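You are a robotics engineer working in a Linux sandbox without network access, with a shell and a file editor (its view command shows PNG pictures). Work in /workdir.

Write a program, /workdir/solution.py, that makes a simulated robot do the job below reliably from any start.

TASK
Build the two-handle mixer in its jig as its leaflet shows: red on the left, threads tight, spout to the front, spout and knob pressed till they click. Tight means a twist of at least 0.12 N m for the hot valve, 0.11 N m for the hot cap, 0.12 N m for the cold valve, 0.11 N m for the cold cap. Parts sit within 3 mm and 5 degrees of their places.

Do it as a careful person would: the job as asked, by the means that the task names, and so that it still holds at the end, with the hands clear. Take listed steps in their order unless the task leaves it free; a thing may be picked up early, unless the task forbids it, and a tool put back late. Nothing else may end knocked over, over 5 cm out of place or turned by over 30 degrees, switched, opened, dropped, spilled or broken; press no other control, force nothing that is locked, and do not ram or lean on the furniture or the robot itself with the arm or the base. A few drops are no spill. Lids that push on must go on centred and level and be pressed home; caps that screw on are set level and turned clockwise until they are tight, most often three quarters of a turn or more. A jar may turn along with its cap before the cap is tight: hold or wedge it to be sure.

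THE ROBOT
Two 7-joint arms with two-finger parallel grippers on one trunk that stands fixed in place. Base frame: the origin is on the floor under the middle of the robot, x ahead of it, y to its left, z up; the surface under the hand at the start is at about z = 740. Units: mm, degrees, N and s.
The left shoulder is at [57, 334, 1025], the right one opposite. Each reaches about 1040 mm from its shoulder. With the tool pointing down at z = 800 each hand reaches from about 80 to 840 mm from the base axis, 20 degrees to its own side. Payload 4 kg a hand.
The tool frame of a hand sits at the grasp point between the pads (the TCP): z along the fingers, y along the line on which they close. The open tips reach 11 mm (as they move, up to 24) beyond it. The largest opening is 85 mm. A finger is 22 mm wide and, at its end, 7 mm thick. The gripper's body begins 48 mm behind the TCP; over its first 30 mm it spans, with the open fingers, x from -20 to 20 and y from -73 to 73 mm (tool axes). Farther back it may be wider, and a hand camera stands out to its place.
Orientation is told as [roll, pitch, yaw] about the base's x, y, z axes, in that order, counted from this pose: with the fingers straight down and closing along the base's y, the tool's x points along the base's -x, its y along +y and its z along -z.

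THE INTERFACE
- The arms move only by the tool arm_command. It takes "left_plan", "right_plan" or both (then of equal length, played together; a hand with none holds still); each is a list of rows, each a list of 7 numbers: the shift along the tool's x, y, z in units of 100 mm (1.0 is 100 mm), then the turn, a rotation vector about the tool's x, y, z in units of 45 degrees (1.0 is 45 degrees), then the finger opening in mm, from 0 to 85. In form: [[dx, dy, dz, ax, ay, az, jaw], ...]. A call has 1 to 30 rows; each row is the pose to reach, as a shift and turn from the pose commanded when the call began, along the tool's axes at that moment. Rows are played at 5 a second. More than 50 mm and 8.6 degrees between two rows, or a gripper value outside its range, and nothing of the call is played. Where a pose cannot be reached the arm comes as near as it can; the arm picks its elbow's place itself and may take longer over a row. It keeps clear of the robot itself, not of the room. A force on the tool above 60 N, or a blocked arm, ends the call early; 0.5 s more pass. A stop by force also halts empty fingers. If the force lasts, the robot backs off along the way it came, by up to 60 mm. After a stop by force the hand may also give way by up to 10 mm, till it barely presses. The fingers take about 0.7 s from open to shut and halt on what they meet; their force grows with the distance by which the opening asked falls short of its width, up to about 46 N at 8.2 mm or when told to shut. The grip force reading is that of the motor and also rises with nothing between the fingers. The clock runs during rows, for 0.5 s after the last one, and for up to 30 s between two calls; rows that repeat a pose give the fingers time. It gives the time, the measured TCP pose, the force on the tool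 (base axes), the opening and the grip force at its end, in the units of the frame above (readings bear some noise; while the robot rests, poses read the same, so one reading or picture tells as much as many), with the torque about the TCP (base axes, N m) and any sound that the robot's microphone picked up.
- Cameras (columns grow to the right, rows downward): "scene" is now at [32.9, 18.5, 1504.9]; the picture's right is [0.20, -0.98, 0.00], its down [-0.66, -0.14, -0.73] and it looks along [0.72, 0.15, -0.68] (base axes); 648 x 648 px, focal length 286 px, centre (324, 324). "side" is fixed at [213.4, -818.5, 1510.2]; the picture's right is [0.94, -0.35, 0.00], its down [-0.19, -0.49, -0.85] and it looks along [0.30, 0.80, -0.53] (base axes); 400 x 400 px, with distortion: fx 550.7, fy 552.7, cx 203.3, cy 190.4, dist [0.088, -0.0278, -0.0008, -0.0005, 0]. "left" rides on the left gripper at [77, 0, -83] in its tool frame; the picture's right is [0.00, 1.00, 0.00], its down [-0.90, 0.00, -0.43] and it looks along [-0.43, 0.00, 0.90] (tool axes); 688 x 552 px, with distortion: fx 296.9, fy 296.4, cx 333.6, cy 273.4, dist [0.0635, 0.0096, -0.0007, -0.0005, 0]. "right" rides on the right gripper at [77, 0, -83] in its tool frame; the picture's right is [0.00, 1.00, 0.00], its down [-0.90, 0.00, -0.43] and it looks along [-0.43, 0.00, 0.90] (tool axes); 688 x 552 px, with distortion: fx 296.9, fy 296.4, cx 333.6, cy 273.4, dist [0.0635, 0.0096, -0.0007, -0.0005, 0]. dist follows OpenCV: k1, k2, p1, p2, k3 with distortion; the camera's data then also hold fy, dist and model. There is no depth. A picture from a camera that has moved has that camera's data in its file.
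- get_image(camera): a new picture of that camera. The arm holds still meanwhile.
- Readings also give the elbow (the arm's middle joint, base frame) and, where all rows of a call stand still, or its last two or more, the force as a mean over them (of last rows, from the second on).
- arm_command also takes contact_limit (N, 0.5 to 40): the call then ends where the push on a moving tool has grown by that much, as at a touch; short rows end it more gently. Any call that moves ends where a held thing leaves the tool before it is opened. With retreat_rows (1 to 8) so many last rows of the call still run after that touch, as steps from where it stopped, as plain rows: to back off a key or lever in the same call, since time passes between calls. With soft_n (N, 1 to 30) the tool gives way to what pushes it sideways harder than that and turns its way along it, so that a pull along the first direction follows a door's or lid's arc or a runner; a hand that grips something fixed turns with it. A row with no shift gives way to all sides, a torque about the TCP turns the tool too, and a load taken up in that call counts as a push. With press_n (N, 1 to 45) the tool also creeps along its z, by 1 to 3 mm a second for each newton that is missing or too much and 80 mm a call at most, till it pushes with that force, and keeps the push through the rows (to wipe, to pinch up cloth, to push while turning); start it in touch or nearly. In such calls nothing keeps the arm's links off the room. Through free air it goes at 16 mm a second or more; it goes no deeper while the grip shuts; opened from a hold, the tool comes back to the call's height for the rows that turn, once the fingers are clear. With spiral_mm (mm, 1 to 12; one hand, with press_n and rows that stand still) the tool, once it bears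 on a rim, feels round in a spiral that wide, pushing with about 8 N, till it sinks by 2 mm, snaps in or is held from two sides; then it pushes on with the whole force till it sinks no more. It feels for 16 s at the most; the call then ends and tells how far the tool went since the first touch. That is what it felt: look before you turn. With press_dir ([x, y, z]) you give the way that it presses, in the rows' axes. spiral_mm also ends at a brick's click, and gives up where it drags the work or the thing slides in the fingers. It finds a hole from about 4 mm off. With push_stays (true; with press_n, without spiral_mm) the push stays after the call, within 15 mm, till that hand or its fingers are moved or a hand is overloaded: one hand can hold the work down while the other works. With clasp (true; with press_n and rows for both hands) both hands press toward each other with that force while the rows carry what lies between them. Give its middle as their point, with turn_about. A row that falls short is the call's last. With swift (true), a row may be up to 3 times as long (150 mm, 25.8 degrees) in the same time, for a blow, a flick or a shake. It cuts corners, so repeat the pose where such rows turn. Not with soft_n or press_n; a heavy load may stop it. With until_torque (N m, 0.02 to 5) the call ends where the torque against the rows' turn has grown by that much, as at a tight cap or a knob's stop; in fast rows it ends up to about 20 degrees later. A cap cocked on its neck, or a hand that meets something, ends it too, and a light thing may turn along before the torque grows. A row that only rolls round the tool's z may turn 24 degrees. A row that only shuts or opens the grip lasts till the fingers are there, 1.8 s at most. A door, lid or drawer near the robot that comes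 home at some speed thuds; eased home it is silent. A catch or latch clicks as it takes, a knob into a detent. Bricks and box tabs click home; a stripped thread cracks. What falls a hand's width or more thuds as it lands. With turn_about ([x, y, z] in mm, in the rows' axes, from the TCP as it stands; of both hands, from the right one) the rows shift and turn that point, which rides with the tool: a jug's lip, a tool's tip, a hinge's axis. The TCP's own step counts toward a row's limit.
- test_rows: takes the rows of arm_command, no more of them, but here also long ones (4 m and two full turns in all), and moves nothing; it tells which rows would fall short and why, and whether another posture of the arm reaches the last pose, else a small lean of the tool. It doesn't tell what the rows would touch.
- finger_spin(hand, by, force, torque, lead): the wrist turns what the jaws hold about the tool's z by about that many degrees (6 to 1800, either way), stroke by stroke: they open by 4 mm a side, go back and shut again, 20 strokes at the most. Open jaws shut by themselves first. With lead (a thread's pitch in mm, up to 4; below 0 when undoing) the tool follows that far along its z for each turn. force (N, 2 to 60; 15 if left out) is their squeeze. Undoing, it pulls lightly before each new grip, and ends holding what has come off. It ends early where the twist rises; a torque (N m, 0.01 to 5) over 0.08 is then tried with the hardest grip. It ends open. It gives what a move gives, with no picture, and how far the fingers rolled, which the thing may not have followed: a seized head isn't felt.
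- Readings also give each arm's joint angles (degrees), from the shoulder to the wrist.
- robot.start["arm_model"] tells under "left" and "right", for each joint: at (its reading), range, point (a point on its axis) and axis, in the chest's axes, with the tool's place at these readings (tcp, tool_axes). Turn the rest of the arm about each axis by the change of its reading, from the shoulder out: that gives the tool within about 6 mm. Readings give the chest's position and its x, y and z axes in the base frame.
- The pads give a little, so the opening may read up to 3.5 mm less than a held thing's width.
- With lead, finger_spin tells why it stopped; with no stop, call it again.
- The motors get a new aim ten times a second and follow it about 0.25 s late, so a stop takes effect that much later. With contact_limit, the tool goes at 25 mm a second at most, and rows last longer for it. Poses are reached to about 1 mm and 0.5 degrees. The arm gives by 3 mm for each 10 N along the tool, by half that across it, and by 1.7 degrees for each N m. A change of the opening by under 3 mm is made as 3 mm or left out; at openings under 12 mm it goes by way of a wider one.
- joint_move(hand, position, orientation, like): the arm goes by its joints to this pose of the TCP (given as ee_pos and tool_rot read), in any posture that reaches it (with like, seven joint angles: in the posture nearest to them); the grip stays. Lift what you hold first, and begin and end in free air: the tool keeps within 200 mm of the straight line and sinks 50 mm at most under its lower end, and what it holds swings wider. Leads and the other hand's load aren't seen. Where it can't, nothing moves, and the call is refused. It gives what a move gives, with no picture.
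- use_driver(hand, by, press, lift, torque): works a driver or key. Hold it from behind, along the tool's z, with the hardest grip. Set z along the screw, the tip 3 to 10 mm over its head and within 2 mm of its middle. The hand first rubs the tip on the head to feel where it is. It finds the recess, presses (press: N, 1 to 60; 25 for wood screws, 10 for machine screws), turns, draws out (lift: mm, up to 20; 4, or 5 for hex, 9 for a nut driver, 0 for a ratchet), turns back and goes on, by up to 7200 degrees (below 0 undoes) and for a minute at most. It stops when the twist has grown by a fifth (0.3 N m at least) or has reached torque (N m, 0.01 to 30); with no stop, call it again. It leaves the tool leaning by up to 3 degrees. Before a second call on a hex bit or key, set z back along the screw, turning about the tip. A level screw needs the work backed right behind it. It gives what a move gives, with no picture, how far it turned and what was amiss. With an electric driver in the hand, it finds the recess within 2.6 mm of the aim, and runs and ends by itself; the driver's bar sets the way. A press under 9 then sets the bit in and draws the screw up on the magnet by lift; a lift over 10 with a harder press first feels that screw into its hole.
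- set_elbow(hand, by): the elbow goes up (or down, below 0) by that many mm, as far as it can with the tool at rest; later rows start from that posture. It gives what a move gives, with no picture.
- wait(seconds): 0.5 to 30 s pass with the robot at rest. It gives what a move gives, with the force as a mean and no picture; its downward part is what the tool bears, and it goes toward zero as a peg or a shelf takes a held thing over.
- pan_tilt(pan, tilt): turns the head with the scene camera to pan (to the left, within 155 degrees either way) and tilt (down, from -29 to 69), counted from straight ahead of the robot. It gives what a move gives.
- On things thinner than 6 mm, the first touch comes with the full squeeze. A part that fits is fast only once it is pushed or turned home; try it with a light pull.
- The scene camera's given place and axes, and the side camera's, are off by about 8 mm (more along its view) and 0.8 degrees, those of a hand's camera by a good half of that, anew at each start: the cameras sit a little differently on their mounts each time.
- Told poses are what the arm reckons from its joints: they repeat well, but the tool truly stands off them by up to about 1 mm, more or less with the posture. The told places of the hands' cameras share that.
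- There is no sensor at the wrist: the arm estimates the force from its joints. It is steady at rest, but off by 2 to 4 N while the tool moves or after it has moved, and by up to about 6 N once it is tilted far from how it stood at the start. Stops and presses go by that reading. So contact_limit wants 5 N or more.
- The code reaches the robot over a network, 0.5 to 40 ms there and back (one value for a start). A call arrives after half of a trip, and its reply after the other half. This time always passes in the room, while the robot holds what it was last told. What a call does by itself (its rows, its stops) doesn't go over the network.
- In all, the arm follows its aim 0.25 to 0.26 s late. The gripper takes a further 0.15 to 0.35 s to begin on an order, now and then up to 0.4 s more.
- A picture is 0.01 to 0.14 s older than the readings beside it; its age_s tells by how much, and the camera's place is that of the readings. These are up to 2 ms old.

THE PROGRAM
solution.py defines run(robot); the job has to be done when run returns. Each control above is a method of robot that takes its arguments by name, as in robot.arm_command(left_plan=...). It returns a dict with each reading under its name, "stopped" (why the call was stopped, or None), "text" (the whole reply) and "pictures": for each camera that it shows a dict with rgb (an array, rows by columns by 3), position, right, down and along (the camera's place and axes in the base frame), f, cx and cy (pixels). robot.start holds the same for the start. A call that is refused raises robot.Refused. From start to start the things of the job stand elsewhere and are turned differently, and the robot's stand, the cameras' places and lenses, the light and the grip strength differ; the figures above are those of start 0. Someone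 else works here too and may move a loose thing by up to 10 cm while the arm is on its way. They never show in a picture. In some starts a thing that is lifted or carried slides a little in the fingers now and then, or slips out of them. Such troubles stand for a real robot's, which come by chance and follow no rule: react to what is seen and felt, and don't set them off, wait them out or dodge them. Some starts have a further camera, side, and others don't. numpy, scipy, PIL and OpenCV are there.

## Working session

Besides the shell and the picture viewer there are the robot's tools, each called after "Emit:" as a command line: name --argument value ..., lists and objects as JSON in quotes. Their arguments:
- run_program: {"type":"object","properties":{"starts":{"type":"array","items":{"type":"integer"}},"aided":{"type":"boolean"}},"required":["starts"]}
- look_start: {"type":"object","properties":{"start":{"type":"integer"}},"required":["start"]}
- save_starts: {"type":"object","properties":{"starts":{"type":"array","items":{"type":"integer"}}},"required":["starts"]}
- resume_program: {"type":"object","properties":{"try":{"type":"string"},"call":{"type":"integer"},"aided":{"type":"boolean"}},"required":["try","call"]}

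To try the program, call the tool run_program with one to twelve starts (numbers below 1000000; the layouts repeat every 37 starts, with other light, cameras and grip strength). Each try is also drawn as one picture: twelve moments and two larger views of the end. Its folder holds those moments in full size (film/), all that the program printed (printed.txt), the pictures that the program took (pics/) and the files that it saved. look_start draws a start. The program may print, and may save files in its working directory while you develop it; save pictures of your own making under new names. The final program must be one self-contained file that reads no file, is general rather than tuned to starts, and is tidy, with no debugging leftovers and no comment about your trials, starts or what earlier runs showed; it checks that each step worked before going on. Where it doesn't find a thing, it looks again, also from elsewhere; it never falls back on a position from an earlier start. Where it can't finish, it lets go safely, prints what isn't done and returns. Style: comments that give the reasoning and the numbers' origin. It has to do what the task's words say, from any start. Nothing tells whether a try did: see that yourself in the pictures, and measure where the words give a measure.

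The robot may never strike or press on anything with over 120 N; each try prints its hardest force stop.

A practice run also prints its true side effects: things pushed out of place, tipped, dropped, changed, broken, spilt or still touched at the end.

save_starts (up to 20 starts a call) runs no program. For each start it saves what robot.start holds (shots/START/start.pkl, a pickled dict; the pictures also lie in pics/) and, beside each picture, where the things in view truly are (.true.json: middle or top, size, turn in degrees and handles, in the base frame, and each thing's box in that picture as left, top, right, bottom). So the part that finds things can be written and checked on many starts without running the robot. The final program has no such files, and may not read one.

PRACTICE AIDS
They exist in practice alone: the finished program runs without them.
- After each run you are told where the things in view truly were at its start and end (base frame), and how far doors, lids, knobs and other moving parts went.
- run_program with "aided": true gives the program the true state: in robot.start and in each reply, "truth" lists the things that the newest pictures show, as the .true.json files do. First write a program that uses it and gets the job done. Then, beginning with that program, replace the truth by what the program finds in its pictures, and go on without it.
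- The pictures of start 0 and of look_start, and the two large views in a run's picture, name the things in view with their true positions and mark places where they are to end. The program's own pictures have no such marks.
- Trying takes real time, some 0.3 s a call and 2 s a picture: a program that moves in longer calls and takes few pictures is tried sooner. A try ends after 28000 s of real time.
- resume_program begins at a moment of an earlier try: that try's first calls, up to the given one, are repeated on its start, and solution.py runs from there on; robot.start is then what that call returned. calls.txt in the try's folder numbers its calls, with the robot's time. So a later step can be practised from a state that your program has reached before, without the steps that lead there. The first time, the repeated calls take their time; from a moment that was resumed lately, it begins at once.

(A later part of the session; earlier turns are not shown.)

```bash
cd /workdir && sed -n 1,420p final.py
```

```text
"""Builds the two-handle mixer in its jig, in the order of its leaflet.

1. The head's camera finds the board. Each hand's camera is then calibrated on the jig, and the
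   parts are found by laying their shapes over its pictures.
2. For each step, the arm and grasp are chosen that bring the part to its seat with the most room.
   The part is lowered by touch, let go, and looked at.
3. Valves and caps are turned till their threads stop them; knob and spout are pressed till the
   click is heard.
4. A step that goes wrong, as when a part is moved or slips, is tried again from a new look.
"""
import itertools
from contextlib import suppress
from functools import cache, cached_property
from typing import NamedTuple

import cv2
import numpy as np
from scipy import ndimage
from scipy.optimize import least_squares
from scipy.spatial import cKDTree
from scipy.spatial.transform import Rotation

# ------------------------------------------------------------------------------------------
# Geometry. Millimetres and degrees; a pose is a 4 x 4 matrix.
# ------------------------------------------------------------------------------------------
X, Y, Z = np.eye(3)


def unit(v):
    return v / (np.linalg.norm(v, axis=-1, keepdims=True) + 1e-12)


def shifted(x=0.0, y=0.0, z=0.0):
    pose = np.eye(4)
    pose[:3, 3] = x, y, z
    return pose


def turned(axis, degrees=1.0):
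    """The turn by the rotation vector axis * degrees."""
    pose = np.eye(4)
    pose[:3, :3] = cv2.Rodrigues(np.radians(np.asarray(axis, float) * degrees))[0]
    return pose


def turned_about(point, axis, degrees=1.0):
    return shifted(*point) @ turned(axis, degrees) @ shifted(*-np.asarray(point))


def spun(pose, turns):
    return [pose @ turned(Z, turn) for turn in turns]


def rotation_vector(pose):
    return np.degrees(cv2.Rodrigues(np.ascontiguousarray(pose[:3, :3]))[0].ravel())


def apply(pose, points):
    return np.asarray(points) @ pose[:3, :3].T + pose[:3, 3]


def angle(a, b):
    return np.degrees(np.arccos(min(max(a @ b / np.sqrt((a @ a) * (b @ b)), -1.0), 1.0)))


def swing(a, b):
    """The shortest turn that takes direction a to direction b."""
    return turned(unit(np.cross(a, b)), angle(a, b))


def heading(v):
    return np.degrees(np.arctan2(v[1], v[0]))


def towards(degrees):
    """The level direction with this heading."""
    return apply(turned(Z, degrees), X)


def wrap(degrees, period=360.0):
    return (degrees + period / 2) % period - period / 2


def tilt(pose):
    return angle(pose[:3, 2], Z)


inv = np.linalg.inv

# ------------------------------------------------------------------------------------------
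# Shapes. The sizes were measured in close pictures taken with a calibrated hand camera.
# ------------------------------------------------------------------------------------------
# PLAIN has no colour to go by; VAGUE has no edge sharp enough to fit either.
CHROME, BRASS, RED, BLUE, WHITE, WOOD, HOLE, LETTER, PLAIN, VAGUE = range(10)


def lathe(profile, material, place=np.eye(4), facets=36):
    """Rings of a turned solid. A profile point is (r, z) or (r, z, material from here on);
    r < 0 stands for a hexagon with that distance to its flats."""
    phi = np.arange(facets) * 360.0 / facets
    circle = np.stack([np.cos(np.radians(phi)), np.sin(np.radians(phi)), 0 * phi], 1)
    hexagon = circle / np.cos(np.radians(wrap(phi, 60)))[:, None]
    rings, materials = [], []
    for r, z, *change in profile:
        material = change[0] if change else material
        rings.append(apply(place, (circle * r if r >= 0 else hexagon * -r) + z * Z))
        materials.append(material)
    return rings, materials


def block(depth, width, bottom, top, material, corner=0.0, place=np.eye(4), hollow=0.0):
    """Rings of a box, with its upright corners rounded; the middle of its top may be left out."""
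    half = np.array([depth, width]) / 2
    corners = half * [[1, -1], [1, 1], [-1, 1], [-1, -1], [1, -1]]
    line = np.vstack([np.linspace(a, b, int(np.linalg.norm(b - a) / 4), endpoint=False)
                      for a, b in zip(corners, corners[1:])])
    if corner:
        core = np.clip(line, corner - half, half - corner)
        line = core + corner * unit(line - core)
    rings = [apply(place, np.c_[line * scale, np.full(len(line), z)])
             for scale, z in ((hollow, bottom), (1, bottom), (1, top), (hollow, top))]
    return rings, [material] * 4


class Shape:
    """A surface made of sheets of rings: its faces, its possible edges and its voxels."""

    VOXEL = 0.8

    def __init__(self, *sheets, opaque=True):
        faces, edges, self.grids, self.opaque = [], [], [], opaque
        for rings, materials in sheets:
            grid, paint = [rings[0]], []
            for a, b, material in zip(rings, rings[1:], materials):
                steps = int(np.ceil(np.linalg.norm(b - a, axis=1).max() / 3))
                grid += list(np.linspace(a, b, steps + 1)[1:])
                paint += [material] * steps
            grid = np.array(grid)
            self.grids.append(grid)
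            ahead = np.roll(grid, -1, 1)
            area = np.cross(ahead[:-1] - grid[1:], ahead[1:] - grid[:-1]) / 2
            normal = unit(area)
            paint = np.broadcast_to(np.array(paint)[:, None, None], normal.shape[:2] + (1,))
            middle = (grid[1:] + grid[:-1] + ahead[1:] + ahead[:-1]) / 4
            faces.append(np.dstack([middle, area, paint]).reshape(-1, 7))
            # Each edge with its ends, its two faces and their materials: round, then along.
            edges.append(np.dstack([grid[1:-1], ahead[1:-1], normal[:-1], normal[1:],
                                    paint[:-1], paint[1:]]).reshape(-1, 14))
            edges.append(np.dstack([grid[:-1], grid[1:], np.roll(normal, 1, 1), normal,
                                    paint, paint]).reshape(-1, 14))
        faces, edges = np.vstack(faces), np.vstack(edges)
        self.points, self.paint = faces[:, :3], faces[:, 6].astype(int)
        self.normals, self.areas = unit(faces[:, 3:6]), np.linalg.norm(faces[:, 3:6], axis=1)
        edges = edges[(edges[:, 12:] != VAGUE).any(1)]
        self.edge_points = (edges[:, :3] + edges[:, 3:6]) / 2
        self.edge_steps = edges[:, 3:6] - edges[:, :3]
        self.edge_faces = edges[:, 6:12].reshape(-1, 2, 3)
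        self.creased = ((self.edge_faces.prod(1).sum(1) < np.cos(np.radians(25)))
                        | (edges[:, 12] != edges[:, 13]) & (edges[:, 13] != LETTER))
        vertices = np.vstack([grid.reshape(-1, 3) for grid in self.grids])
        self.low, self.high = vertices.min(0), vertices.max(0)
        self.centre = (self.low + self.high) / 2
        self.radius = np.linalg.norm(vertices - self.centre, axis=1).max()
        # One vertex for each 2.5 mm cell is dense enough to test clearances.
        self.cloud = vertices[np.unique(np.round(vertices / 2.5), axis=0, return_index=True)[1]]
        self.sample = self.cloud[np.linspace(0, len(self.cloud) - 1, 48).astype(int)]

    @cached_property
    def voxels(self):
        solid = np.zeros(((self.high - self.low) / self.VOXEL).astype(int) + 4, bool)
        for grid in self.grids:
            closed = np.concatenate([grid, grid[:, :1]], 1).astype(np.float32)
            dense = cv2.resize(closed, None, fx=8, fy=6).reshape(-1, 3)
            solid[tuple(((dense - self.low) / self.VOXEL + 1.5).astype(int).T)] = True
        return ndimage.binary_fill_holes(solid)

    def hides(self, points, eye):
        """Which of the points (in the shape's frame) this solid hides from the eye."""
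        ray = unit(eye - points)
        with np.errstate(divide="ignore", invalid="ignore"):
            ends = np.stack([(self.low - points) / ray, (self.high - points) / ray])
        enter, leave = np.maximum(ends.min(0).max(1), 0.5), ends.max(0).min(1)
        hidden = (leave > enter) & self.opaque
        if hidden.any():
            steps = np.linspace(enter[hidden], leave[hidden], int(min(self.radius, 40)) + 10)
            cells = (points[hidden] + steps[..., None] * ray[hidden] - self.low) / self.VOXEL + 1.5
            hidden[hidden] = self.voxels[tuple(cells.astype(int).T)].any(1)
        return hidden

    def outline(self, eye):
        """Indices of the edges that show from the eye: creases and the silhouette."""
        facing = np.einsum("nij,nj->ni", self.edge_faces, eye - self.edge_points) > 0
        drawn = np.flatnonzero((facing[:, 0] != facing[:, 1]) | (facing[:, 0] & self.creased))
        lifted = self.edge_points[drawn] + 1.2 * unit(self.edge_faces[drawn].sum(1))
        return drawn[~self.hides(lifted, eye)]


def valve_shape(colour):
    return Shape(lathe([(0, 0), (8, 0), (9, 1), (9, 12), (-11, 12), (-11, 21, colour), (-11, 32),
                        (6.5, 32), (6.5, 37.7), (3.8, 37.7, BRASS), (3.8, 57), (2.6, 57),
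                        (2.6, 66.2), (1.8, 67), (0, 67)], BRASS))


def cap_shape(colour):
    return Shape(lathe([(0, 0), (3.3, 0, colour), (12, 0), (12, 13), (10.6, 15), (4, 15, LETTER),
                        (0, 15)], HOLE))


def handle_shape():
    hub = lathe([(4.3, 1.2), (5.5, 0), (11, 0), (11, 20), (5.5, 20), (4.3, 18.8), (4.3, 1.2)],
                CHROME)
    arm = [(0, 9), (4, 9), (4, 19), (6, 22), (6, 26), (3, 29), (0, 29)]
    return Shape(hub, *(lathe(arm, CHROME, shifted(z=10) @ turned(Z, spin) @ turned(Y, 90), 16)
                        for spin in (0, 90, 180, 270)))


def spout_stem():
    """Spigot, collar and riser."""
    return lathe([(0, 0), (8, 0), (9, 1), (9, 26, CHROME), (16, 26), (16, 29), (9, 37), (9, 113)],
                 BRASS, facets=24)


def spout_shape():
    """The stem on the z axis, a half circle towards x, and the nozzle."""
    rings, materials = spout_stem()
    tube = rings[-1]
    rings += [apply(turned_about((45, 0, 113), Y, bend), tube) for bend in range(6, 181, 6)]
    nozzle, _ = lathe([(9, 118), (10.7, 118), (10.7, 133), (0, 133)], CHROME,
                      turned_about((45, 0, 113), Y, 180), 24)
    rings += nozzle
    return Shape((rings, materials + [CHROME] * (len(rings) - len(materials))))


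def tube(x, y, outer, inner, bottom, top, material):
    return lathe([(inner, bottom), (outer, bottom), (outer, top), (inner, top), (inner, bottom)],
                 material, shifted(x, y))


TABLE_TOP = 740.0
# The work frame lies on the board's top, under the spout's hub; x points to the back.
BOARD_LOW, BOARD_HIGH = np.array([-120.0, -340.0]), np.array([200.0, 340.0])
BOARD_THICKNESS = 10.0
PORT_Y, PORT_TOP, PLATE_TOP, HUB_TOP = 51.0, 70.0, 56.0, 86.0
GUIDE_X, GUIDE_TOP = 34.0, 63.0
HOT_HOLDER, COLD_HOLDER = (-65.0, 140.0), (-65.0, -140.0)
ROD_STAND, SPOUT_STAND = (130.0, -150.0), (140.0, 140.0)
PEG_X, PEG_Y = 25.0, 160.0


def fixture_shapes():
    """What is fixed to the board: the body in its jig, and the parts' wooden holders."""
    def socket(x, y, outer, mouth, bore, top, material, sides):
        return lathe([(0, 38), (outer, 38, sides), (outer, top, material), (mouth, top, VAGUE),
                      (bore, top - mouth + bore), (bore, 40), (0, 40)], VAGUE, shifted(x, y))

    sheets = {
        "hot port": socket(0, PORT_Y, 14.5, 10.6, 9.5, PORT_TOP, BRASS, BRASS),
        "cold port": socket(0, -PORT_Y, 14.5, 10.6, 9.5, PORT_TOP, BRASS, BRASS),
        "hot holder": tube(*HOT_HOLDER, 17, 9.5, 0, 13, WOOD),
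        "cold holder": tube(*COLD_HOLDER, 17, 9.5, 0, 13, WOOD),
        "rod stand": tube(*ROD_STAND, 10, 3, 0, 24, WOOD),
        "spout stand": tube(*SPOUT_STAND, 17, 9.5, 0, 24, WOOD),
        "hub": socket(0, 0, 16, 10.7, 9.5, HUB_TOP, CHROME, VAGUE),
        "guide": socket(GUIDE_X, 0, 8, 4, 3.3, GUIDE_TOP, CHROME, VAGUE),
        "jig": block(50, 170, 0, 36, WOOD),
        "plate": block(51, 159, 36, PLATE_TOP, VAGUE, corner=14),
        "hot peg": tube(PEG_X, PEG_Y, 3.5, 0.1, 0, 12, VAGUE),
        "cold peg": tube(PEG_X, -PEG_Y, 3.5, 0.1, 0, 12, VAGUE),
    }
    return {name: Shape(sheet) for name, sheet in sheets.items()}


COLLAR = 83.0  # its middle, from the rod's foot
ROD_PROFILE = [(0, 0), (2.5, 0), (2.5, 81), (5, 81), (5, 85), (2.5, 85), (2.5, 94), (1.5, 95),
               (0, 95)]
SHAPES = {
    "hot valve": valve_shape(RED),
    "cold valve": valve_shape(BLUE),
    "shroud": Shape(lathe([(19.5, 0), (21.7, 0), (19, 32.3), (16, 38), (7, 38), (7, 36), (15, 36),
                           (17, 32), (19.5, 0)], CHROME)),
    "handle": handle_shape(),
    "hot cap": cap_shape(RED),
    "cold cap": cap_shape(BLUE),
    "rod": Shape(lathe(ROD_PROFILE, CHROME, facets=20)),
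    # Lying, the rod's flanks mirror the board, and all that shows is a bright streak.
    "lying rod": Shape(lathe(ROD_PROFILE, VAGUE, facets=20),
                       lathe([(0, 0.5), (1.6, 0.5), (1.6, 82), (2.8, 82), (2.8, 86.5), (1.6, 86.5),
                              (1.6, 93), (0, 93)], CHROME, facets=20), opaque=False),
    "knob": Shape(lathe([(0, 10), (2.8, 10), (2.8, 0), (7.5, 0), (7.5, 15.5), (4, 20), (0, 20)],
                        WHITE, facets=24)),
    "ring": Shape(lathe([(16.8, 1), (17.8, 0), (21, 0), (21, 16), (17.8, 16), (16.8, 15),
                         (16.8, 1)], CHROME, facets=48)),
    "spout": spout_shape(),
    "stem": Shape(spout_stem()),
}
FIXTURES = fixture_shapes()
BOARD = Shape(block(*BOARD_HIGH - BOARD_LOW, -BOARD_THICKNESS, 0, PLAIN, hollow=0.99,
                    place=shifted(*(BOARD_LOW + BOARD_HIGH) / 2)), opaque=False)
# The leaflet, 420 mm wide, leans back behind the board, up to 60 mm off its middle.
LEAFLET = np.array([(222 + 0.6 * z, y, z) for y in range(-270, 271, 10) for z in range(0, 270, 10)])


class Thing:
    """A shape at a pose. Its tag stays the same wherever it is put."""

    def __init__(self, kind, pose, shape=None, tag=None):
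        self.kind, self.pose, self.shape = kind, pose, shape or SHAPES[kind]
        self.tag = tag or object()

    def at(self, pose):
        return Thing(self.kind, pose, self.shape, self.tag)

    @property
    def centre(self):
        return apply(self.pose, self.shape.centre)

    @property
    def cloud(self):
        return apply(self.pose, self.shape.cloud)

    @property
    def sample(self):
        return apply(self.pose, self.shape.sample)


# ------------------------------------------------------------------------------------------
# The hand, in its tool frame, as measured in pictures taken by the other hand.
# ------------------------------------------------------------------------------------------
CAMERA_IN_TOOL, CAMERA_DOWN = np.array([77.0, 0.0, -83.0]), np.array([-0.9, 0.0, -0.43])
PAD_HALF_WIDTH = 11.0


def tip_reach(opening):
    """How far the tips stand beyond the TCP: the fingers swing on 57 mm links, which gives
    the stated 11 mm when open and 24 mm when nearly shut."""
    return np.sqrt(57.15 ** 2 - (opening / 2 - 5.4) ** 2) - 32.5


def hand_boxes(opening):
    """The hand as boxes [low, high] for y >= 0; the other half is their mirror image."""
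    y, tip = opening / 2, tip_reach(opening)
    return np.array([
        [(-11, y, tip - 38), (11, y + 7, tip)],                     # pad
        [(-9, y + 7, tip - 38), (9, y + 14.5, tip - 6)],            # finger behind the pad
        [(-14, y + 1, tip - 54), (14, y + 31, tip - 38)],           # knuckle
        [(-18, y * 0.7, -48), (18, min(y + 43, 76), tip - 54)],     # links
        [(-20, 0, -100), (20, min(y + 56, 76), -48)],               # palm
        [(-42, 0, -350), (42, 42, -98)],                            # wrist
        [(-56, 0, -120), (-30, 20, -83)],                           # plug
        [(30, 0, -128), (98, 14, -83)],                             # camera and its bracket
        [(30, 0, -168), (80, 47, -136)],                            # the arm's sensor head
    ], float)


def both_halves(boxes):
    mirrored = boxes.copy()
    mirrored[:, :, 1] = -boxes[:, ::-1, 1]
    return np.concatenate([boxes, mirrored])


# ------------------------------------------------------------------------------------------
# Vision. Chrome mirrors whatever is near, so things are known by their edges: a shape is laid
# over several pictures at once, and colour only tells the painted parts from each other.
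# ------------------------------------------------------------------------------------------
DIRECTIONS = 8     # edge directions that the search tells apart
SEARCH_STEP = 2.0  # and the places


def screened(points, eye, things):
    """Which of the points the things hide from the eye."""
    hidden = np.zeros(len(points), bool)
    if len(points):
        rays = unit(eye - points)
        for thing in things:
            aside = np.linalg.norm(np.cross(thing.centre - points, rays), axis=1)
            if aside.min() < thing.shape.radius:
                local = inv(thing.pose)
                hidden |= thing.shape.hides(apply(local, points + 1.5 * rays), apply(local, eye))
    return hidden


class View:
    """A picture from a hand's camera, or from the head's if no arm is given."""

    def __init__(self, picture, arm=None):
        self.arm = arm
        self.tool, self.opening = (arm.pose, arm.gap) if arm else (None, None)
        self.rgb = np.ascontiguousarray(picture["rgb"])
        self.size = np.array(self.rgb.shape[1::-1])
        self.focal = np.array([picture["f"], picture.get("fy", picture["f"])])
        self.middle = np.array([picture["cx"], picture["cy"]]) - 0.5  # told from a pixel's corner
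        self.distortion = picture.get("dist", np.zeros(5))
        self.told = shifted(*picture["position"])
        self.told[:3, :3] = np.stack([picture[axis] for axis in ("right", "down", "along")], 1)

    @property
    def camera(self):
        return self.told @ self.arm.mount if self.arm else self.told

    def pixels(self, points):
        """Where points given in the camera's frame show."""
        k1, k2, p1, p2, _ = self.distortion
        depth = np.maximum(points[..., 2], 1.0)
        x, y = np.clip(points[..., 0] / depth, -3, 3), np.clip(points[..., 1] / depth, -3, 3)
        r2 = x * x + y * y
        grow = 1 + k1 * r2 + k2 * r2 * r2
        return self.middle + self.focal * np.stack(
            [x * grow + 2 * p1 * x * y + p2 * (r2 + 2 * x * x),
             y * grow + 2 * p2 * x * y + p1 * (r2 + 2 * y * y)], -1)

    def project(self, points):
        return self.pixels(apply(inv(self.camera), points))

    def shows(self, points, margin=None):
        """Which points lie in the picture and not behind the hand."""
        uv = self.project(points)
        border = 6 + (margin or 0)
        inside = ((uv > border) & (uv < self.size - 1 - border)).all(-1)
        to_tool = inv(self.tool)
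        eye = apply(to_tool, self.camera[:3, 3])
```

```bash
cd /workdir && sed -n 420,950p final.py
```

```text
        eye = apply(to_tool, self.camera[:3, 3])
        rays = apply(to_tool, points) - eye + 1e-9
        margin = self.arm.mount_doubt if margin is None else margin
        for low, high in both_halves(hand_boxes(self.opening)[:5]):
            ends = np.stack([(low - margin - eye) / rays, (high + margin - eye) / rays])
            enter, leave = ends.min(0).max(-1), ends.max(0).min(-1)
            inside &= ~((enter < leave) & (enter < 1) & (leave > 0))
        return inside

    @cached_property
    def image(self):
        """The square root evens out the contrast between shadow and light."""
        roots = cv2.GaussianBlur(np.sqrt(self.rgb.astype(np.float32) + 4), (0, 0), 0.8)
        return (1024 * roots).astype(np.int16)

    def gradient(self):
        """Size and direction of the colour gradient."""
        smooth = cv2.GaussianBlur(self.image.astype(np.float32), (0, 0), 0.6)
        gx, gy = (cv2.Sobel(smooth, -1, *order) / 8 for order in ((1, 0), (0, 1)))
        xx, yy, xy = (np.einsum("ijk,ijk->ij", a, b) for a, b in ((gx, gx), (gy, gy), (gx, gy)))
        size = np.sqrt((xx + yy + np.hypot(xx - yy, 2 * xy)) / 2)
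        return size, np.arctan2(2 * xy, xx - yy) / 2

    @cached_property
    def grain(self):
        """Most of a picture is bare board or table, so the median gradient is its noise."""
        return max(float(np.median(self.gradient()[0][:self.size[1] // 2])), 38.0)

    @cached_property
    def edges(self):
        """Thin edges, from 0 (grain, soft shadows) to 255 (sharp and clear)."""
        size, direction = self.gradient()
        u, v = np.meshgrid(*(np.arange(n, dtype=np.float32) for n in self.size))
        du, dv = np.cos(direction), np.sin(direction)
        beside = {k: cv2.remap(size, u + k * du, v + k * dv, cv2.INTER_LINEAR)
                  for k in (-3, -1, 1, 3)}
        height = (size - np.minimum(beside[-3], beside[3])) / self.grain
        crest = (size >= beside[-1]) & (size > beside[1])
        return (255 * crest * np.clip((height - 1.5) / 3, 0, 1)).astype(np.uint8)

    @cached_property
    def edge_maps(self):
        """For each direction, how near an edge of about that direction is, from 0 to 255.
        The slack is what SEARCH_STEP makes in pixels on the table."""
        slack = SEARCH_STEP * 0.8 * self.focal[0] / (self.camera[2, 3] - TABLE_TOP)
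        slack = np.clip(slack, 1.5, 3.5)
        reach = np.arange(-int(2 * slack), int(2 * slack) + 1)
        maps, direction = [], self.gradient()[1]
        for k in range(DIRECTIONS):
            agree = np.cos(direction - k * np.pi / DIRECTIONS) ** 2
            found = (self.edges * np.clip((agree - 0.72) / 0.2, 0, 1)).astype(np.uint8)
            for axis in (0, 1):
                fading = [cv2.convertScaleAbs(found, alpha=np.exp(-0.5 * (d / slack) ** 2))
                          for d in reach]
                found = np.max([np.roll(image, d, axis) for image, d in zip(fading, reach)], 0)
            maps.append(found)
        return np.array(maps)

    @cached_property
    def paints(self):
        """For each pixel, one bit for each material whose colour it has. Colours are logarithms
        of red and blue over green, less the board's, which takes out the light's and the camera's
        cast. So measured, the table and the knob lie at (0.1, -0.2), wood at (0.3, -0.5), brass
        at (0.35, -1.2), red at (1.3, -0.3) and blue at (-0.5, 0.5); the limits lie between."""
        r, g, b = cv2.split(np.log((cv2.GaussianBlur(self.rgb, (0, 0), 0.8) + np.float32(3))
                                   / (self.arm.board_colour + 3).astype(np.float32)))
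        x, y = r - g, b - g
        red = x + 0.45 * y > 0.25
        blue = (y > 0.2) | ((y > 0.03) & (y + 0.6 * x > 0.09))
        grey = ~red & ~blue & (y > -0.36)
        # A cap's white letter is a thin stroke in which even the weakest channel is bright.
        weakest = np.log(self.rgb.min(2) + np.float32(10))
        stroke = cv2.morphologyEx(weakest, cv2.MORPH_TOPHAT, np.ones((11, 11))) > 0.5
        letter = ndimage.maximum_filter(stroke, 9)
        maps = {HOLE: ~letter, LETTER: letter, CHROME: grey, RED: red, BLUE: blue,
                BRASS: ~red & (y < -0.55), WOOD: ~red & (y < -0.3) & (y > -0.8),
                WHITE: grey & (y < -0.07) & (g > -0.45)}
        return sum(found.astype(np.uint8) << material for material, found in maps.items())

    def strangeness(self, known, points):
        """How many edges that the known things don't account for lie round each point: their
        length in a square of 30 mm, in units of its side."""
        edges = self.edges.copy()
        for thing in known:
            cloud = apply(inv(self.camera) @ thing.pose, thing.shape.cloud)
            uv = self.pixels(cloud[cloud[:, 2] > 30]).astype(np.int32)
            for u, v in uv[((uv > -5) & (uv < self.size + 5)).all(1)].tolist():
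                cv2.circle(edges, (u, v), 4, 0, -1)
        total = cv2.integral(edges) / 255
        half = 15 * self.focal[0] / np.linalg.norm(points - self.camera[:3, 3], axis=1)[:, None]
        (u0, v0), (u1, v1) = (np.clip(self.project(points) + d, 0, self.size).astype(int).T
                              for d in (-half, half))
        return (total[v1, u1] - total[v0, u1] - total[v1, u0] + total[v0, u0]) / (2 * half[:, 0])

    def sample(self, image, uv):
        u, v = np.clip(np.round(uv), 0, self.size - 1).astype(int).T
        return image[v.T, u.T]

    def hidden(self, points, others):
        return ~self.shows(points) | screened(points, self.camera[:3, 3], others)

    def outline(self, thing, others=()):
        """The thing's visible edge points (in its own frame), their pixels, the edges' normals
        in the picture, and their lengths in pixels."""
        shape = thing.shape
        drawn = shape.outline(apply(inv(thing.pose), self.camera[:3, 3]))
        drawn = drawn[~self.hidden(apply(thing.pose, shape.edge_points[drawn]), others)]
        points = shape.edge_points[drawn]
        to_camera = inv(self.camera) @ thing.pose
        uv = self.pixels(apply(to_camera, points))
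        step = 2 * (self.pixels(apply(to_camera, points + shape.edge_steps[drawn] / 2)) - uv)
        return points, uv, unit(step[:, ::-1] * [-1, 1]), np.linalg.norm(step, axis=1)

    def nearest_edges(self, uv, normals, reach):
        """For each pixel the offset along its normal to the likeliest edge within reach, and
        how clear (0 to 1) that edge is."""
        offsets = np.arange(-reach - 3, reach + 3.01, 0.5)
        lines = uv[:, None] + offsets[:, None] * normals[:, None]
        along = (normals[:, ::-1] * [-1, 1])[:, None]
        rows = [cv2.remap(self.image, (lines + k * along).astype(np.float32), None,
                          cv2.INTER_CUBIC, borderMode=cv2.BORDER_REPLICATE).astype(np.float32)
                for k in (-1.5, 0, 1.5)]
        profile = sum(rows) / 3
        slope = np.linalg.norm(profile[:, 2:] - profile[:, :-2], axis=2)
        sideways = np.linalg.norm(rows[2] - rows[0], axis=2)[:, 5:-5] / 3
        left, mid, right = slope[:, 3:-5], slope[:, 4:-4], slope[:, 5:-3]
        height = (mid - np.minimum(slope[:, :-8], slope[:, 8:])) / self.grain
        clear = (np.clip((height - 1.0) / 3, 0, 1) * (mid >= left) * (mid > right)
                 * np.clip(2 - 3.5 * sideways / (mid + 1e-6), 0, 1))
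        offsets = offsets[5:-5] + 0.25 * (left - right) / np.minimum(left - 2 * mid + right, -1e-6)
        pick = np.argmax(clear * mid ** 0.3 * np.exp(-np.minimum((offsets / reach) ** 2, 9)), 1)
        index = np.arange(len(uv))
        return offsets[index, pick], clear[index, pick]


def solve(things, views, to_camera, x, spread, reaches, update, others):
    """Edge fit of parameters x, which are expected within the spread of 0. The things are given
    in one frame, which to_camera(x, view) takes to a camera's and update(x) to the base's.
    Each round looks for edges within a shorter reach."""
    spread = np.asarray(spread, float)
    for reach in reaches:
        pairs, frame = [], update(x)
        for thing, view in itertools.product(things, views):
            placed = thing.at(frame @ thing.pose)
            points, uv, normals, length = view.outline(
                placed, [other for other in others if other.tag is not thing.tag])
            if len(points):
                offset, clear = view.nearest_edges(uv, normals, reach)
                pairs.append((view, apply(thing.pose, points), uv + offset[:, None] * normals,
                              normals, clear * np.minimum(length, 5) / 5))
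        if not pairs:
            break

        def misses(x):
            return np.concatenate([
                ((view.pixels(apply(to_camera(x, view), points)) - edge) * normals).sum(1)
                for view, points, edge, normals, _ in pairs])

        trust = np.concatenate([pair[-1] for pair in pairs])
        miss = misses(x)
        slopes = np.stack([(misses(x + 0.01 * e) - miss) / 0.01 for e in np.eye(len(x))], 1)
        step = np.zeros(len(x))
        for _ in range(6):  # reweighted least squares: stray edges lose their say
            weight = trust / (1 + ((miss + slopes @ step) / (0.3 * reach)) ** 2)
            step = -np.linalg.solve(slopes.T * weight @ slopes + np.diag(spread ** -2),
                                    slopes.T @ (weight * miss) + x / spread ** 2)
        x = x + step
    update(x)
    return x


def refine(thing, views, others=(), spread=(5, 5, 5, 10, 10, 10), reaches=(4, 3, 2, 1.5, 1.5)):
    """The thing moved to where it fits the pictures best. spread is how far it may be off,
    along and about the base's axes through its centre."""
    pivot = shifted(*thing.centre)
    rest = inv(pivot) @ thing.pose
    to_view = {view: inv(view.camera) for view in views}

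    def pose(x):
        return pivot @ shifted(*x[:3]) @ turned(x[3:]) @ rest

    x = solve([thing.at(np.eye(4))], views, lambda x, view: to_view[view] @ pose(x), np.zeros(6),
              spread, reaches, pose, others)
    return thing.at(pose(x))


def best_fit(thing, poses, views, others, **how):
    """The thing refined from whichever of the four most promising poses ends best."""
    poses = sorted(poses, key=lambda pose: -agreement(thing.at(pose), views, others))[:4]
    fits = [refine(thing.at(pose), views, others, **how) for pose in poses]
    return max(fits, key=lambda fit: agreement(fit, views, others))


def support(things, views, others):
    """How many pixels of the things' visible outline have an edge under them, and of how many."""
    found = total = 0.0
    for thing, view in itertools.product(things, views):
        points, uv, normals, length = view.outline(
            thing, [other for other in others if other.tag is not thing.tag])
        if len(points):
            offset, clear = view.nearest_edges(uv, normals, 2.0)
            found += length @ (clear * np.exp(-np.minimum((offset / 1.3) ** 2, 9)))
            total += length.sum()
    return found, total


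def agreement(thing, views, others=()):
    """The share of the thing's visible outline that has an edge under it."""
    found, total = support([thing], views, others)
    return found / max(total, 40.0)  # under 40 pixels of outline prove little


def likeness(thing, views, others=()):
    """The agreement of the outline, lessened by the share of the surface that is off colour."""
    others = [other for other in others if other.tag is not thing.tag]
    right = []
    for view in views:
        eye = apply(inv(thing.pose), view.camera[:3, 3]) - thing.shape.centre
        _, _, faces, paint = sketch(thing.shape, tuple(np.round(8 * unit(eye))))
        faces = apply(thing.pose, faces)
        seen = ~view.hidden(faces, others)
        u, v = np.round(view.project(faces[seen])).astype(int).T
        right += list(view.paints[v, u] >> paint[seen] & 1)
    return agreement(thing, views, others) * sum(right) / max(len(right), 4)


@cache
def sketch(shape, direction):
    """A few points of the outline as seen from a direction, the edges' ways there, and a few
    points of the surface with their paint."""
    eye = shape.centre + 250 * unit(np.array(direction))
    drawn = shape.outline(eye)
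    facing = (shape.normals * unit(eye - shape.points)).sum(1)
    faces = np.flatnonzero((facing > 0.3) & (shape.paint < PLAIN))
    faces = faces[~shape.hides(shape.points[faces] + 1.2 * shape.normals[faces], eye)]
    length = np.linalg.norm(np.cross(shape.edge_steps[drawn], unit(eye - shape.centre)), axis=1)

    def spread(indices, weights, count):
        total = np.cumsum(weights)
        return indices[np.searchsorted(total, (np.arange(count) + 0.5) / count * total[-1])]

    area, paint = (facing * shape.areas)[faces], shape.paint[faces]
    drawn = spread(drawn, length, 64)
    faces = spread(faces, area / np.bincount(paint, area)[paint], 24)  # each paint counts alike
    return (shape.edge_points[drawn], shape.edge_steps[drawn],
            shape.points[faces], shape.paint[faces])


def slide(shape, poses, views, reach):
    """Slide the shape over the table from each pose, by up to reach either way.
    Returns each pose's best score and that pose moved to its best place."""
    steps = np.arange(-reach, reach + 0.1, SEARCH_STEP)
    shifts = np.stack(np.meshgrid(steps, steps, [0.0]), -1).reshape(-1, 3)
    centre = apply(poses[0], shape.centre)
    edge_score = paint_score = 0.0
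    for view in views:
        width, area = view.size[0], view.size.prod()
        to_camera = inv(view.camera) @ poses
        eyes = np.round(8 * unit(inv(to_camera)[:, :3, 3] - shape.centre))
        sketches = [sketch(shape, tuple(eye)) for eye in eyes]
        points, ways, faces, paint = map(np.array, zip(*sketches))
        uv, ahead, face_uv = (
            view.pixels(local @ to_camera[:, :3, :3].transpose(0, 2, 1) + to_camera[:, None, :3, 3])
            for local in (points, points + ways / 2, faces))
        way = ahead - uv
        sector = np.round(np.arctan2(way[..., 0], -way[..., 1]) / np.pi * DIRECTIONS) % DIRECTIONS
        moves = (np.round(view.project(centre + shifts) - view.project(centre)) @ (1, width))

        def slid(maps, pixels, layer=0):
            index = (layer * area + np.round(pixels) @ (1, width)).astype(np.int32)
            return maps.take(index[..., None] + moves.astype(np.int32), mode="clip")

        edge_score += slid(view.edge_maps, uv, sector).mean(1) / 255 / len(views)
        right = slid(view.paints, face_uv) >> paint[..., None].astype(np.uint8) & 1
        paint_score += right.mean(1) / len(views)
    score = edge_score * paint_score ** 2
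    best = poses.copy()
    best[:, :3, 3] += shifts[score.argmax(1)]
    return score.max(1), best


# ------------------------------------------------------------------------------------------
# The arms.
# ------------------------------------------------------------------------------------------
FINGERS_DOWN = np.diag([-1.0, 1.0, -1.0, 1.0])
ROW_SHIFT, ROW_TURN, ROWS = 40.0, 8.0, 30  # a little inside the stated limits
OPEN = 85.0
FOLDED = 330.0  # from shoulder to wrist; any nearer, elbow and wrist come to their ends
LOWEST_ELBOW = 1030.0  # three rows may lower it by 150 mm, and it meets the table at 810
# The joints at the parking place, with the whole arm in one upright plane.
REST_POSTURE = np.array([-19, 2.5, 0, 115, 0, 62.5, 20])
TOUCH = 8.0  # N: twice the error of the force reading on a moving tool


class Trouble(Exception):
    """A step went otherwise than planned; it may be tried again."""


class Lost(Trouble):
    """A part was sought everywhere in vain."""


def tool_pose(position, camera_side, lean=(0.0, 0.0, 0.0)):
    """The fingers down and the camera towards a heading, then leant by a rotation vector."""
    return shifted(*position) @ turned(lean) @ turned(Z, camera_side + 180) @ FINGERS_DOWN


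def side_and_lean(tool):
    lean = swing(-Z, tool[:3, 2])
    return heading(lean[:3, :3].T @ tool[:3, 0]), rotation_vector(lean)


def backed_off(tool, distance):
    return tool @ shifted(z=-distance)


def raised(pose, height):
    return shifted(z=height) @ pose


class Arm:
    def __init__(self, robot, readings, name):
        self.robot, self.readings, self.name = robot, readings, name
        self.side = 1 if name == "left" else -1
        self.model = model = readings["arm_model"][name]
        shoulder, elbow, wrist = np.array(model["point"])[[1, 3, 5]]
        self.shoulder = shoulder + readings["chest position"]
        self.upper_arm, self.forearm, self.hand = np.linalg.norm(
            [elbow - shoulder, wrist - elbow, model["tcp"] - wrist], axis=1)
        self.stretch = self.upper_arm + self.forearm - 14  # a straight elbow stalls the arm
        self.mount, self.mount_doubt = np.eye(4), 6.0  # the camera's error, till it is known
        self.aim, self.jaw = self.pose, OPEN  # what the arm was told last; rows count from there
        self.at_work = False  # from a grip till the next move away
        self.parking = tool_pose((340, 430 * self.side, 990), 0)  # out of the other arm's way

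    def call(self, control, **arguments):
        try:
            reply = getattr(self.robot, control)(**arguments)
        except self.robot.Refused as refusal:
            raise Trouble(f"a call was refused: {refusal}") from None
        self.readings.update(reply)
        if any(line.startswith("heard") and ("snap" in line or "click" in line)
               for line in reply["text"].splitlines()):
            self.readings["clicked"] = True
        return reply

    def reading(self, name):
        return np.array(self.readings[f"{self.name}_{name}"], float)

    @property
    def gap(self):
        return float(self.reading("finger_gap"))

    @property
    def pose(self):
        roll, pitch, yaw = self.reading("tool_rot")
        return (shifted(*self.reading("ee_pos")) @ turned(Z, yaw) @ turned(Y, pitch)
                @ turned(X, roll) @ FINGERS_DOWN)

    def look(self):
        return View(self.call("get_image", camera=self.name)["pictures"][self.name], self)

    # What the arm can reach.
    def span(self, tool):
        """From the shoulder to the wrist."""
        return tool[:3, 3] - self.hand * tool[:3, 2] - self.shoulder

    def roll(self, tool):
        """About the last joint's angle: 0 with the camera on the side away from the shoulder."""
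        return wrap(side_and_lean(tool)[0] - heading(self.span(tool)))

    def effort(self, tool):
        """0 for an easy pose, about 1 close to a limit, infinite beyond."""
        span, fingers = self.span(tool), tool[:3, 2]
        length, lean = np.linalg.norm(span), angle(fingers, -Z)
        if not FOLDED < length < self.stretch or lean > 92 or span[0] < 120:
            return np.inf
        out = span / length
        along = (self.upper_arm ** 2 - self.forearm ** 2 + length ** 2) / (2 * length)
        aside = np.sqrt(self.upper_arm ** 2 - along ** 2)

        def elbow(side):
            return along * out + aside * unit(side - side @ out * out)

        # The arm tends to swing its elbow to the side opposite to where the fingers point, and
        # can't raise it from there unless the wrist is bent well backward.
        swung = elbow(-fingers)
        backward = angle(span - swung, out) - angle(fingers, out)
        sag = -swung[2] if backward < 25 else -np.inf
        near = 1 + np.array([(length - self.stretch) / 40, (sag - 15) / 100,
                             (angle(span - elbow(Z), fingers) - 110) / 20,  # joint 6 ends at 117
                             (abs(self.roll(tool)) - 155 + lean / 3) / 60])  # joint 7 at 175
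        return np.inf if near.max() > 1 else float((np.maximum(near, 0) ** 2).sum())

    def within_reach(self, tool):
        """The pose, moved level to or from the shoulder as far as the arm's length asks."""
        span = self.span(tool)
        level = span * [1, 1, 0]
        length = np.clip(np.linalg.norm(span), FOLDED, self.stretch)
        return shifted(*unit(level) * np.sqrt(max(length ** 2 - span[2] ** 2, 0)) - level) @ tool

    def way(self, start, goal, step=ROW_SHIFT):
        """Poses from start to goal, the wrist rolling the way round that its last joint can."""
        (side, lean), (goal_side, goal_lean) = side_and_lean(start), side_and_lean(goal)
        twist = wrap(goal_side - side)
        roll = self.roll(start)
        if abs(roll) > 150:  # which end of its range the joint is at, only the reading tells
            roll = -self.side * self.reading("joint angles")[6]
        roll += twist + wrap(heading(self.span(start)) - heading(self.span(goal)))
        if abs(roll - self.roll(goal)) > 180 and abs(twist) > 10:
            twist -= 360 * np.sign(roll - self.roll(goal))
        shift = goal[:3, 3] - start[:3, 3]
        count = int(max(np.linalg.norm(shift) / step,
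                        (abs(twist) + np.linalg.norm(goal_lean - lean)) / ROW_TURN)) + 1
        return [tool_pose(start[:3, 3] + t * shift, side + t * twist, lean + t * (goal_lean - lean))
                for t in np.arange(1, count + 1) / count]

    # Moves.
    def play(self, poses, **options):
        """Go through the poses. Returns why the arm stopped early, or None."""
        if np.linalg.norm(rotation_vector(inv(self.aim) @ poses[0])) > ROW_TURN + 0.3:
            poses = [*self.way(self.aim, poses[0]), *poses[1:]]
        for first in range(0, len(poses), ROWS):
            steps = [inv(self.aim) @ pose for pose in poses[first:first + ROWS]]
            rows = [[*(step[:3, 3] / 100).tolist(), *(rotation_vector(step) / 45).tolist(),
                     float(self.jaw)] for step in steps]
            reply = self.call("arm_command", **{f"{self.name}_plan": rows}, **options)
            stopped = reply["stopped"]
            if not stopped and "out of reach" in reply["text"]:
                stopped = "out of reach"
            self.note_aim(self.aim @ steps[-1], stopped or "press_n" in options)
            if "left the tool" in (stopped or ""):
                raise Trouble("the part slipped out of the fingers")
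            if stopped:
                return stopped
        return None

    def note_aim(self, told, changed):
        """The tool ends at random within about 1 mm of its aim, so the readings correct the
        reckoned aim only little by little, unless the call has changed it. They don't while
        the fingers are at work: a fixed part draws the tool off an aim that stays as it was."""
        off = inv(told) @ self.pose
        shift, turn = off[:3, 3], rotation_vector(off)
        astray = np.linalg.norm(shift) > 2.5 or np.linalg.norm(turn) > 1.5
        share = 1 if changed else 0 if self.at_work else 1 if astray else 0.25
        self.aim = told @ shifted(*share * shift) @ turned(turn, share)

    def follow(self, poses):
        stopped = self.play(poses)
        if stopped:
            raise Trouble(f"the {self.name} arm stopped: {stopped}")

    def move(self, goal, step=ROW_SHIFT):
        self.at_work = False
        self.follow(self.way(self.aim, goal, step))

    def sweep(self, poses):
        """Go through poses in free air. A hand that leans far draws the elbow down to the table,
        so it goes a few rows at a time and the elbow is raised in between."""
        legs = itertools.pairwise([self.aim] + [self.within_reach(pose) for pose in poses])
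        poses = [pose for leg in legs for pose in self.way(*leg, ROW_SHIFT + 5)]
        for leaning, run in itertools.groupby(poses, lambda pose: angle(pose[:3, 2], -Z) > 50):
            for rows in itertools.batched(run, 3 if leaning else ROWS):
                self.follow(rows)
                if self.reading("elbow")[2] < LOWEST_ELBOW:
                    self.call("set_elbow", hand=self.name, by=120)

    @property
    def contorted(self):
        """Whether the shoulder or the wrist is bent backward, or the forearm is turned over."""
        _, shoulder, _, _, forearm, wrist, _ = self.reading("joint angles")
        return shoulder < -10 or wrist < 0 or abs(forearm) > 100

    @property
    def parked(self):
        """The upper arm stands upright there, so joints 1 and 3 are free to turn against each
        other; by 50 degrees that does no harm."""
        return (np.linalg.norm((self.pose - self.parking)[:3, 3]) < 30
                and np.abs(self.reading("joint angles") - REST_POSTURE).max() < 50)

    def tool_at(self, joints):
        """The tool's pose at these joint angles, by the arm's model."""
        model = self.model
        chest, tool = shifted(*self.readings["chest position"]), shifted(*model["tcp"])
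        tool[:3, :3] = np.transpose(model["tool_axes"])
        turns = map(turned_about, model["point"], model["axis"], joints - model["at"])
        return np.linalg.multi_dot([chest, *turns, tool])

    def unwind(self):
        """Go by the joints into the rest posture, no lower than the parking place. The robot
        refuses a move that swings the tool far, so this is done by bits of different sizes."""
        for most in (60, 60, 60, 360, 30, 30) * 3:
            if self.parked:
                return
            joints = self.reading("joint angles")
            joints += (REST_POSTURE - joints) * min(most / np.abs(REST_POSTURE - joints).max(), 1)
            tool = self.tool_at(joints)
            tool[2, 3] = max(tool[2, 3], self.parking[2, 3])
            turn = Rotation.from_matrix((tool @ FINGERS_DOWN)[:3, :3]).as_euler("xyz", degrees=True)
            with suppress(Trouble):
                self.call("joint_move", hand=self.name, position=tool[:3, 3].tolist(),
                          orientation=turn.tolist(), like=joints.tolist())
            self.aim = self.pose
        raise Trouble(f"the {self.name} arm can't get back to its parking place")

    def feel(self, goal):
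        """Go slowly towards the goal till something is touched. Returns how far short it ends.
        The force reading may end the move in free air, so a touch has to repeat."""
        direction = unit(goal[:3, 3] - self.aim[:3, 3])
        for _ in range(6):
            before = self.pose[:3, 3]
            stopped = self.play(self.way(self.aim, goal, 10), contact_limit=TOUCH)
            if not stopped or direction @ (self.pose[:3, 3] - before) < 1.0:
                break
        return direction @ (goal[:3, 3] - self.pose[:3, 3])

    def grip(self, jaw):
        self.jaw, self.at_work = min(jaw, OPEN), True
        self.play([self.aim])

    @property
    def push(self):
        return self.reading("ft_force")[2]

    @property
    def bending(self):
        """How far the tool gives way, upward and outward, for each newton that it pushes down
        with (as read off the told poses under load)."""
        return 0.55 * Z + 0.17 * unit(self.span(self.aim) * [1, 1, 0])

    @property
```

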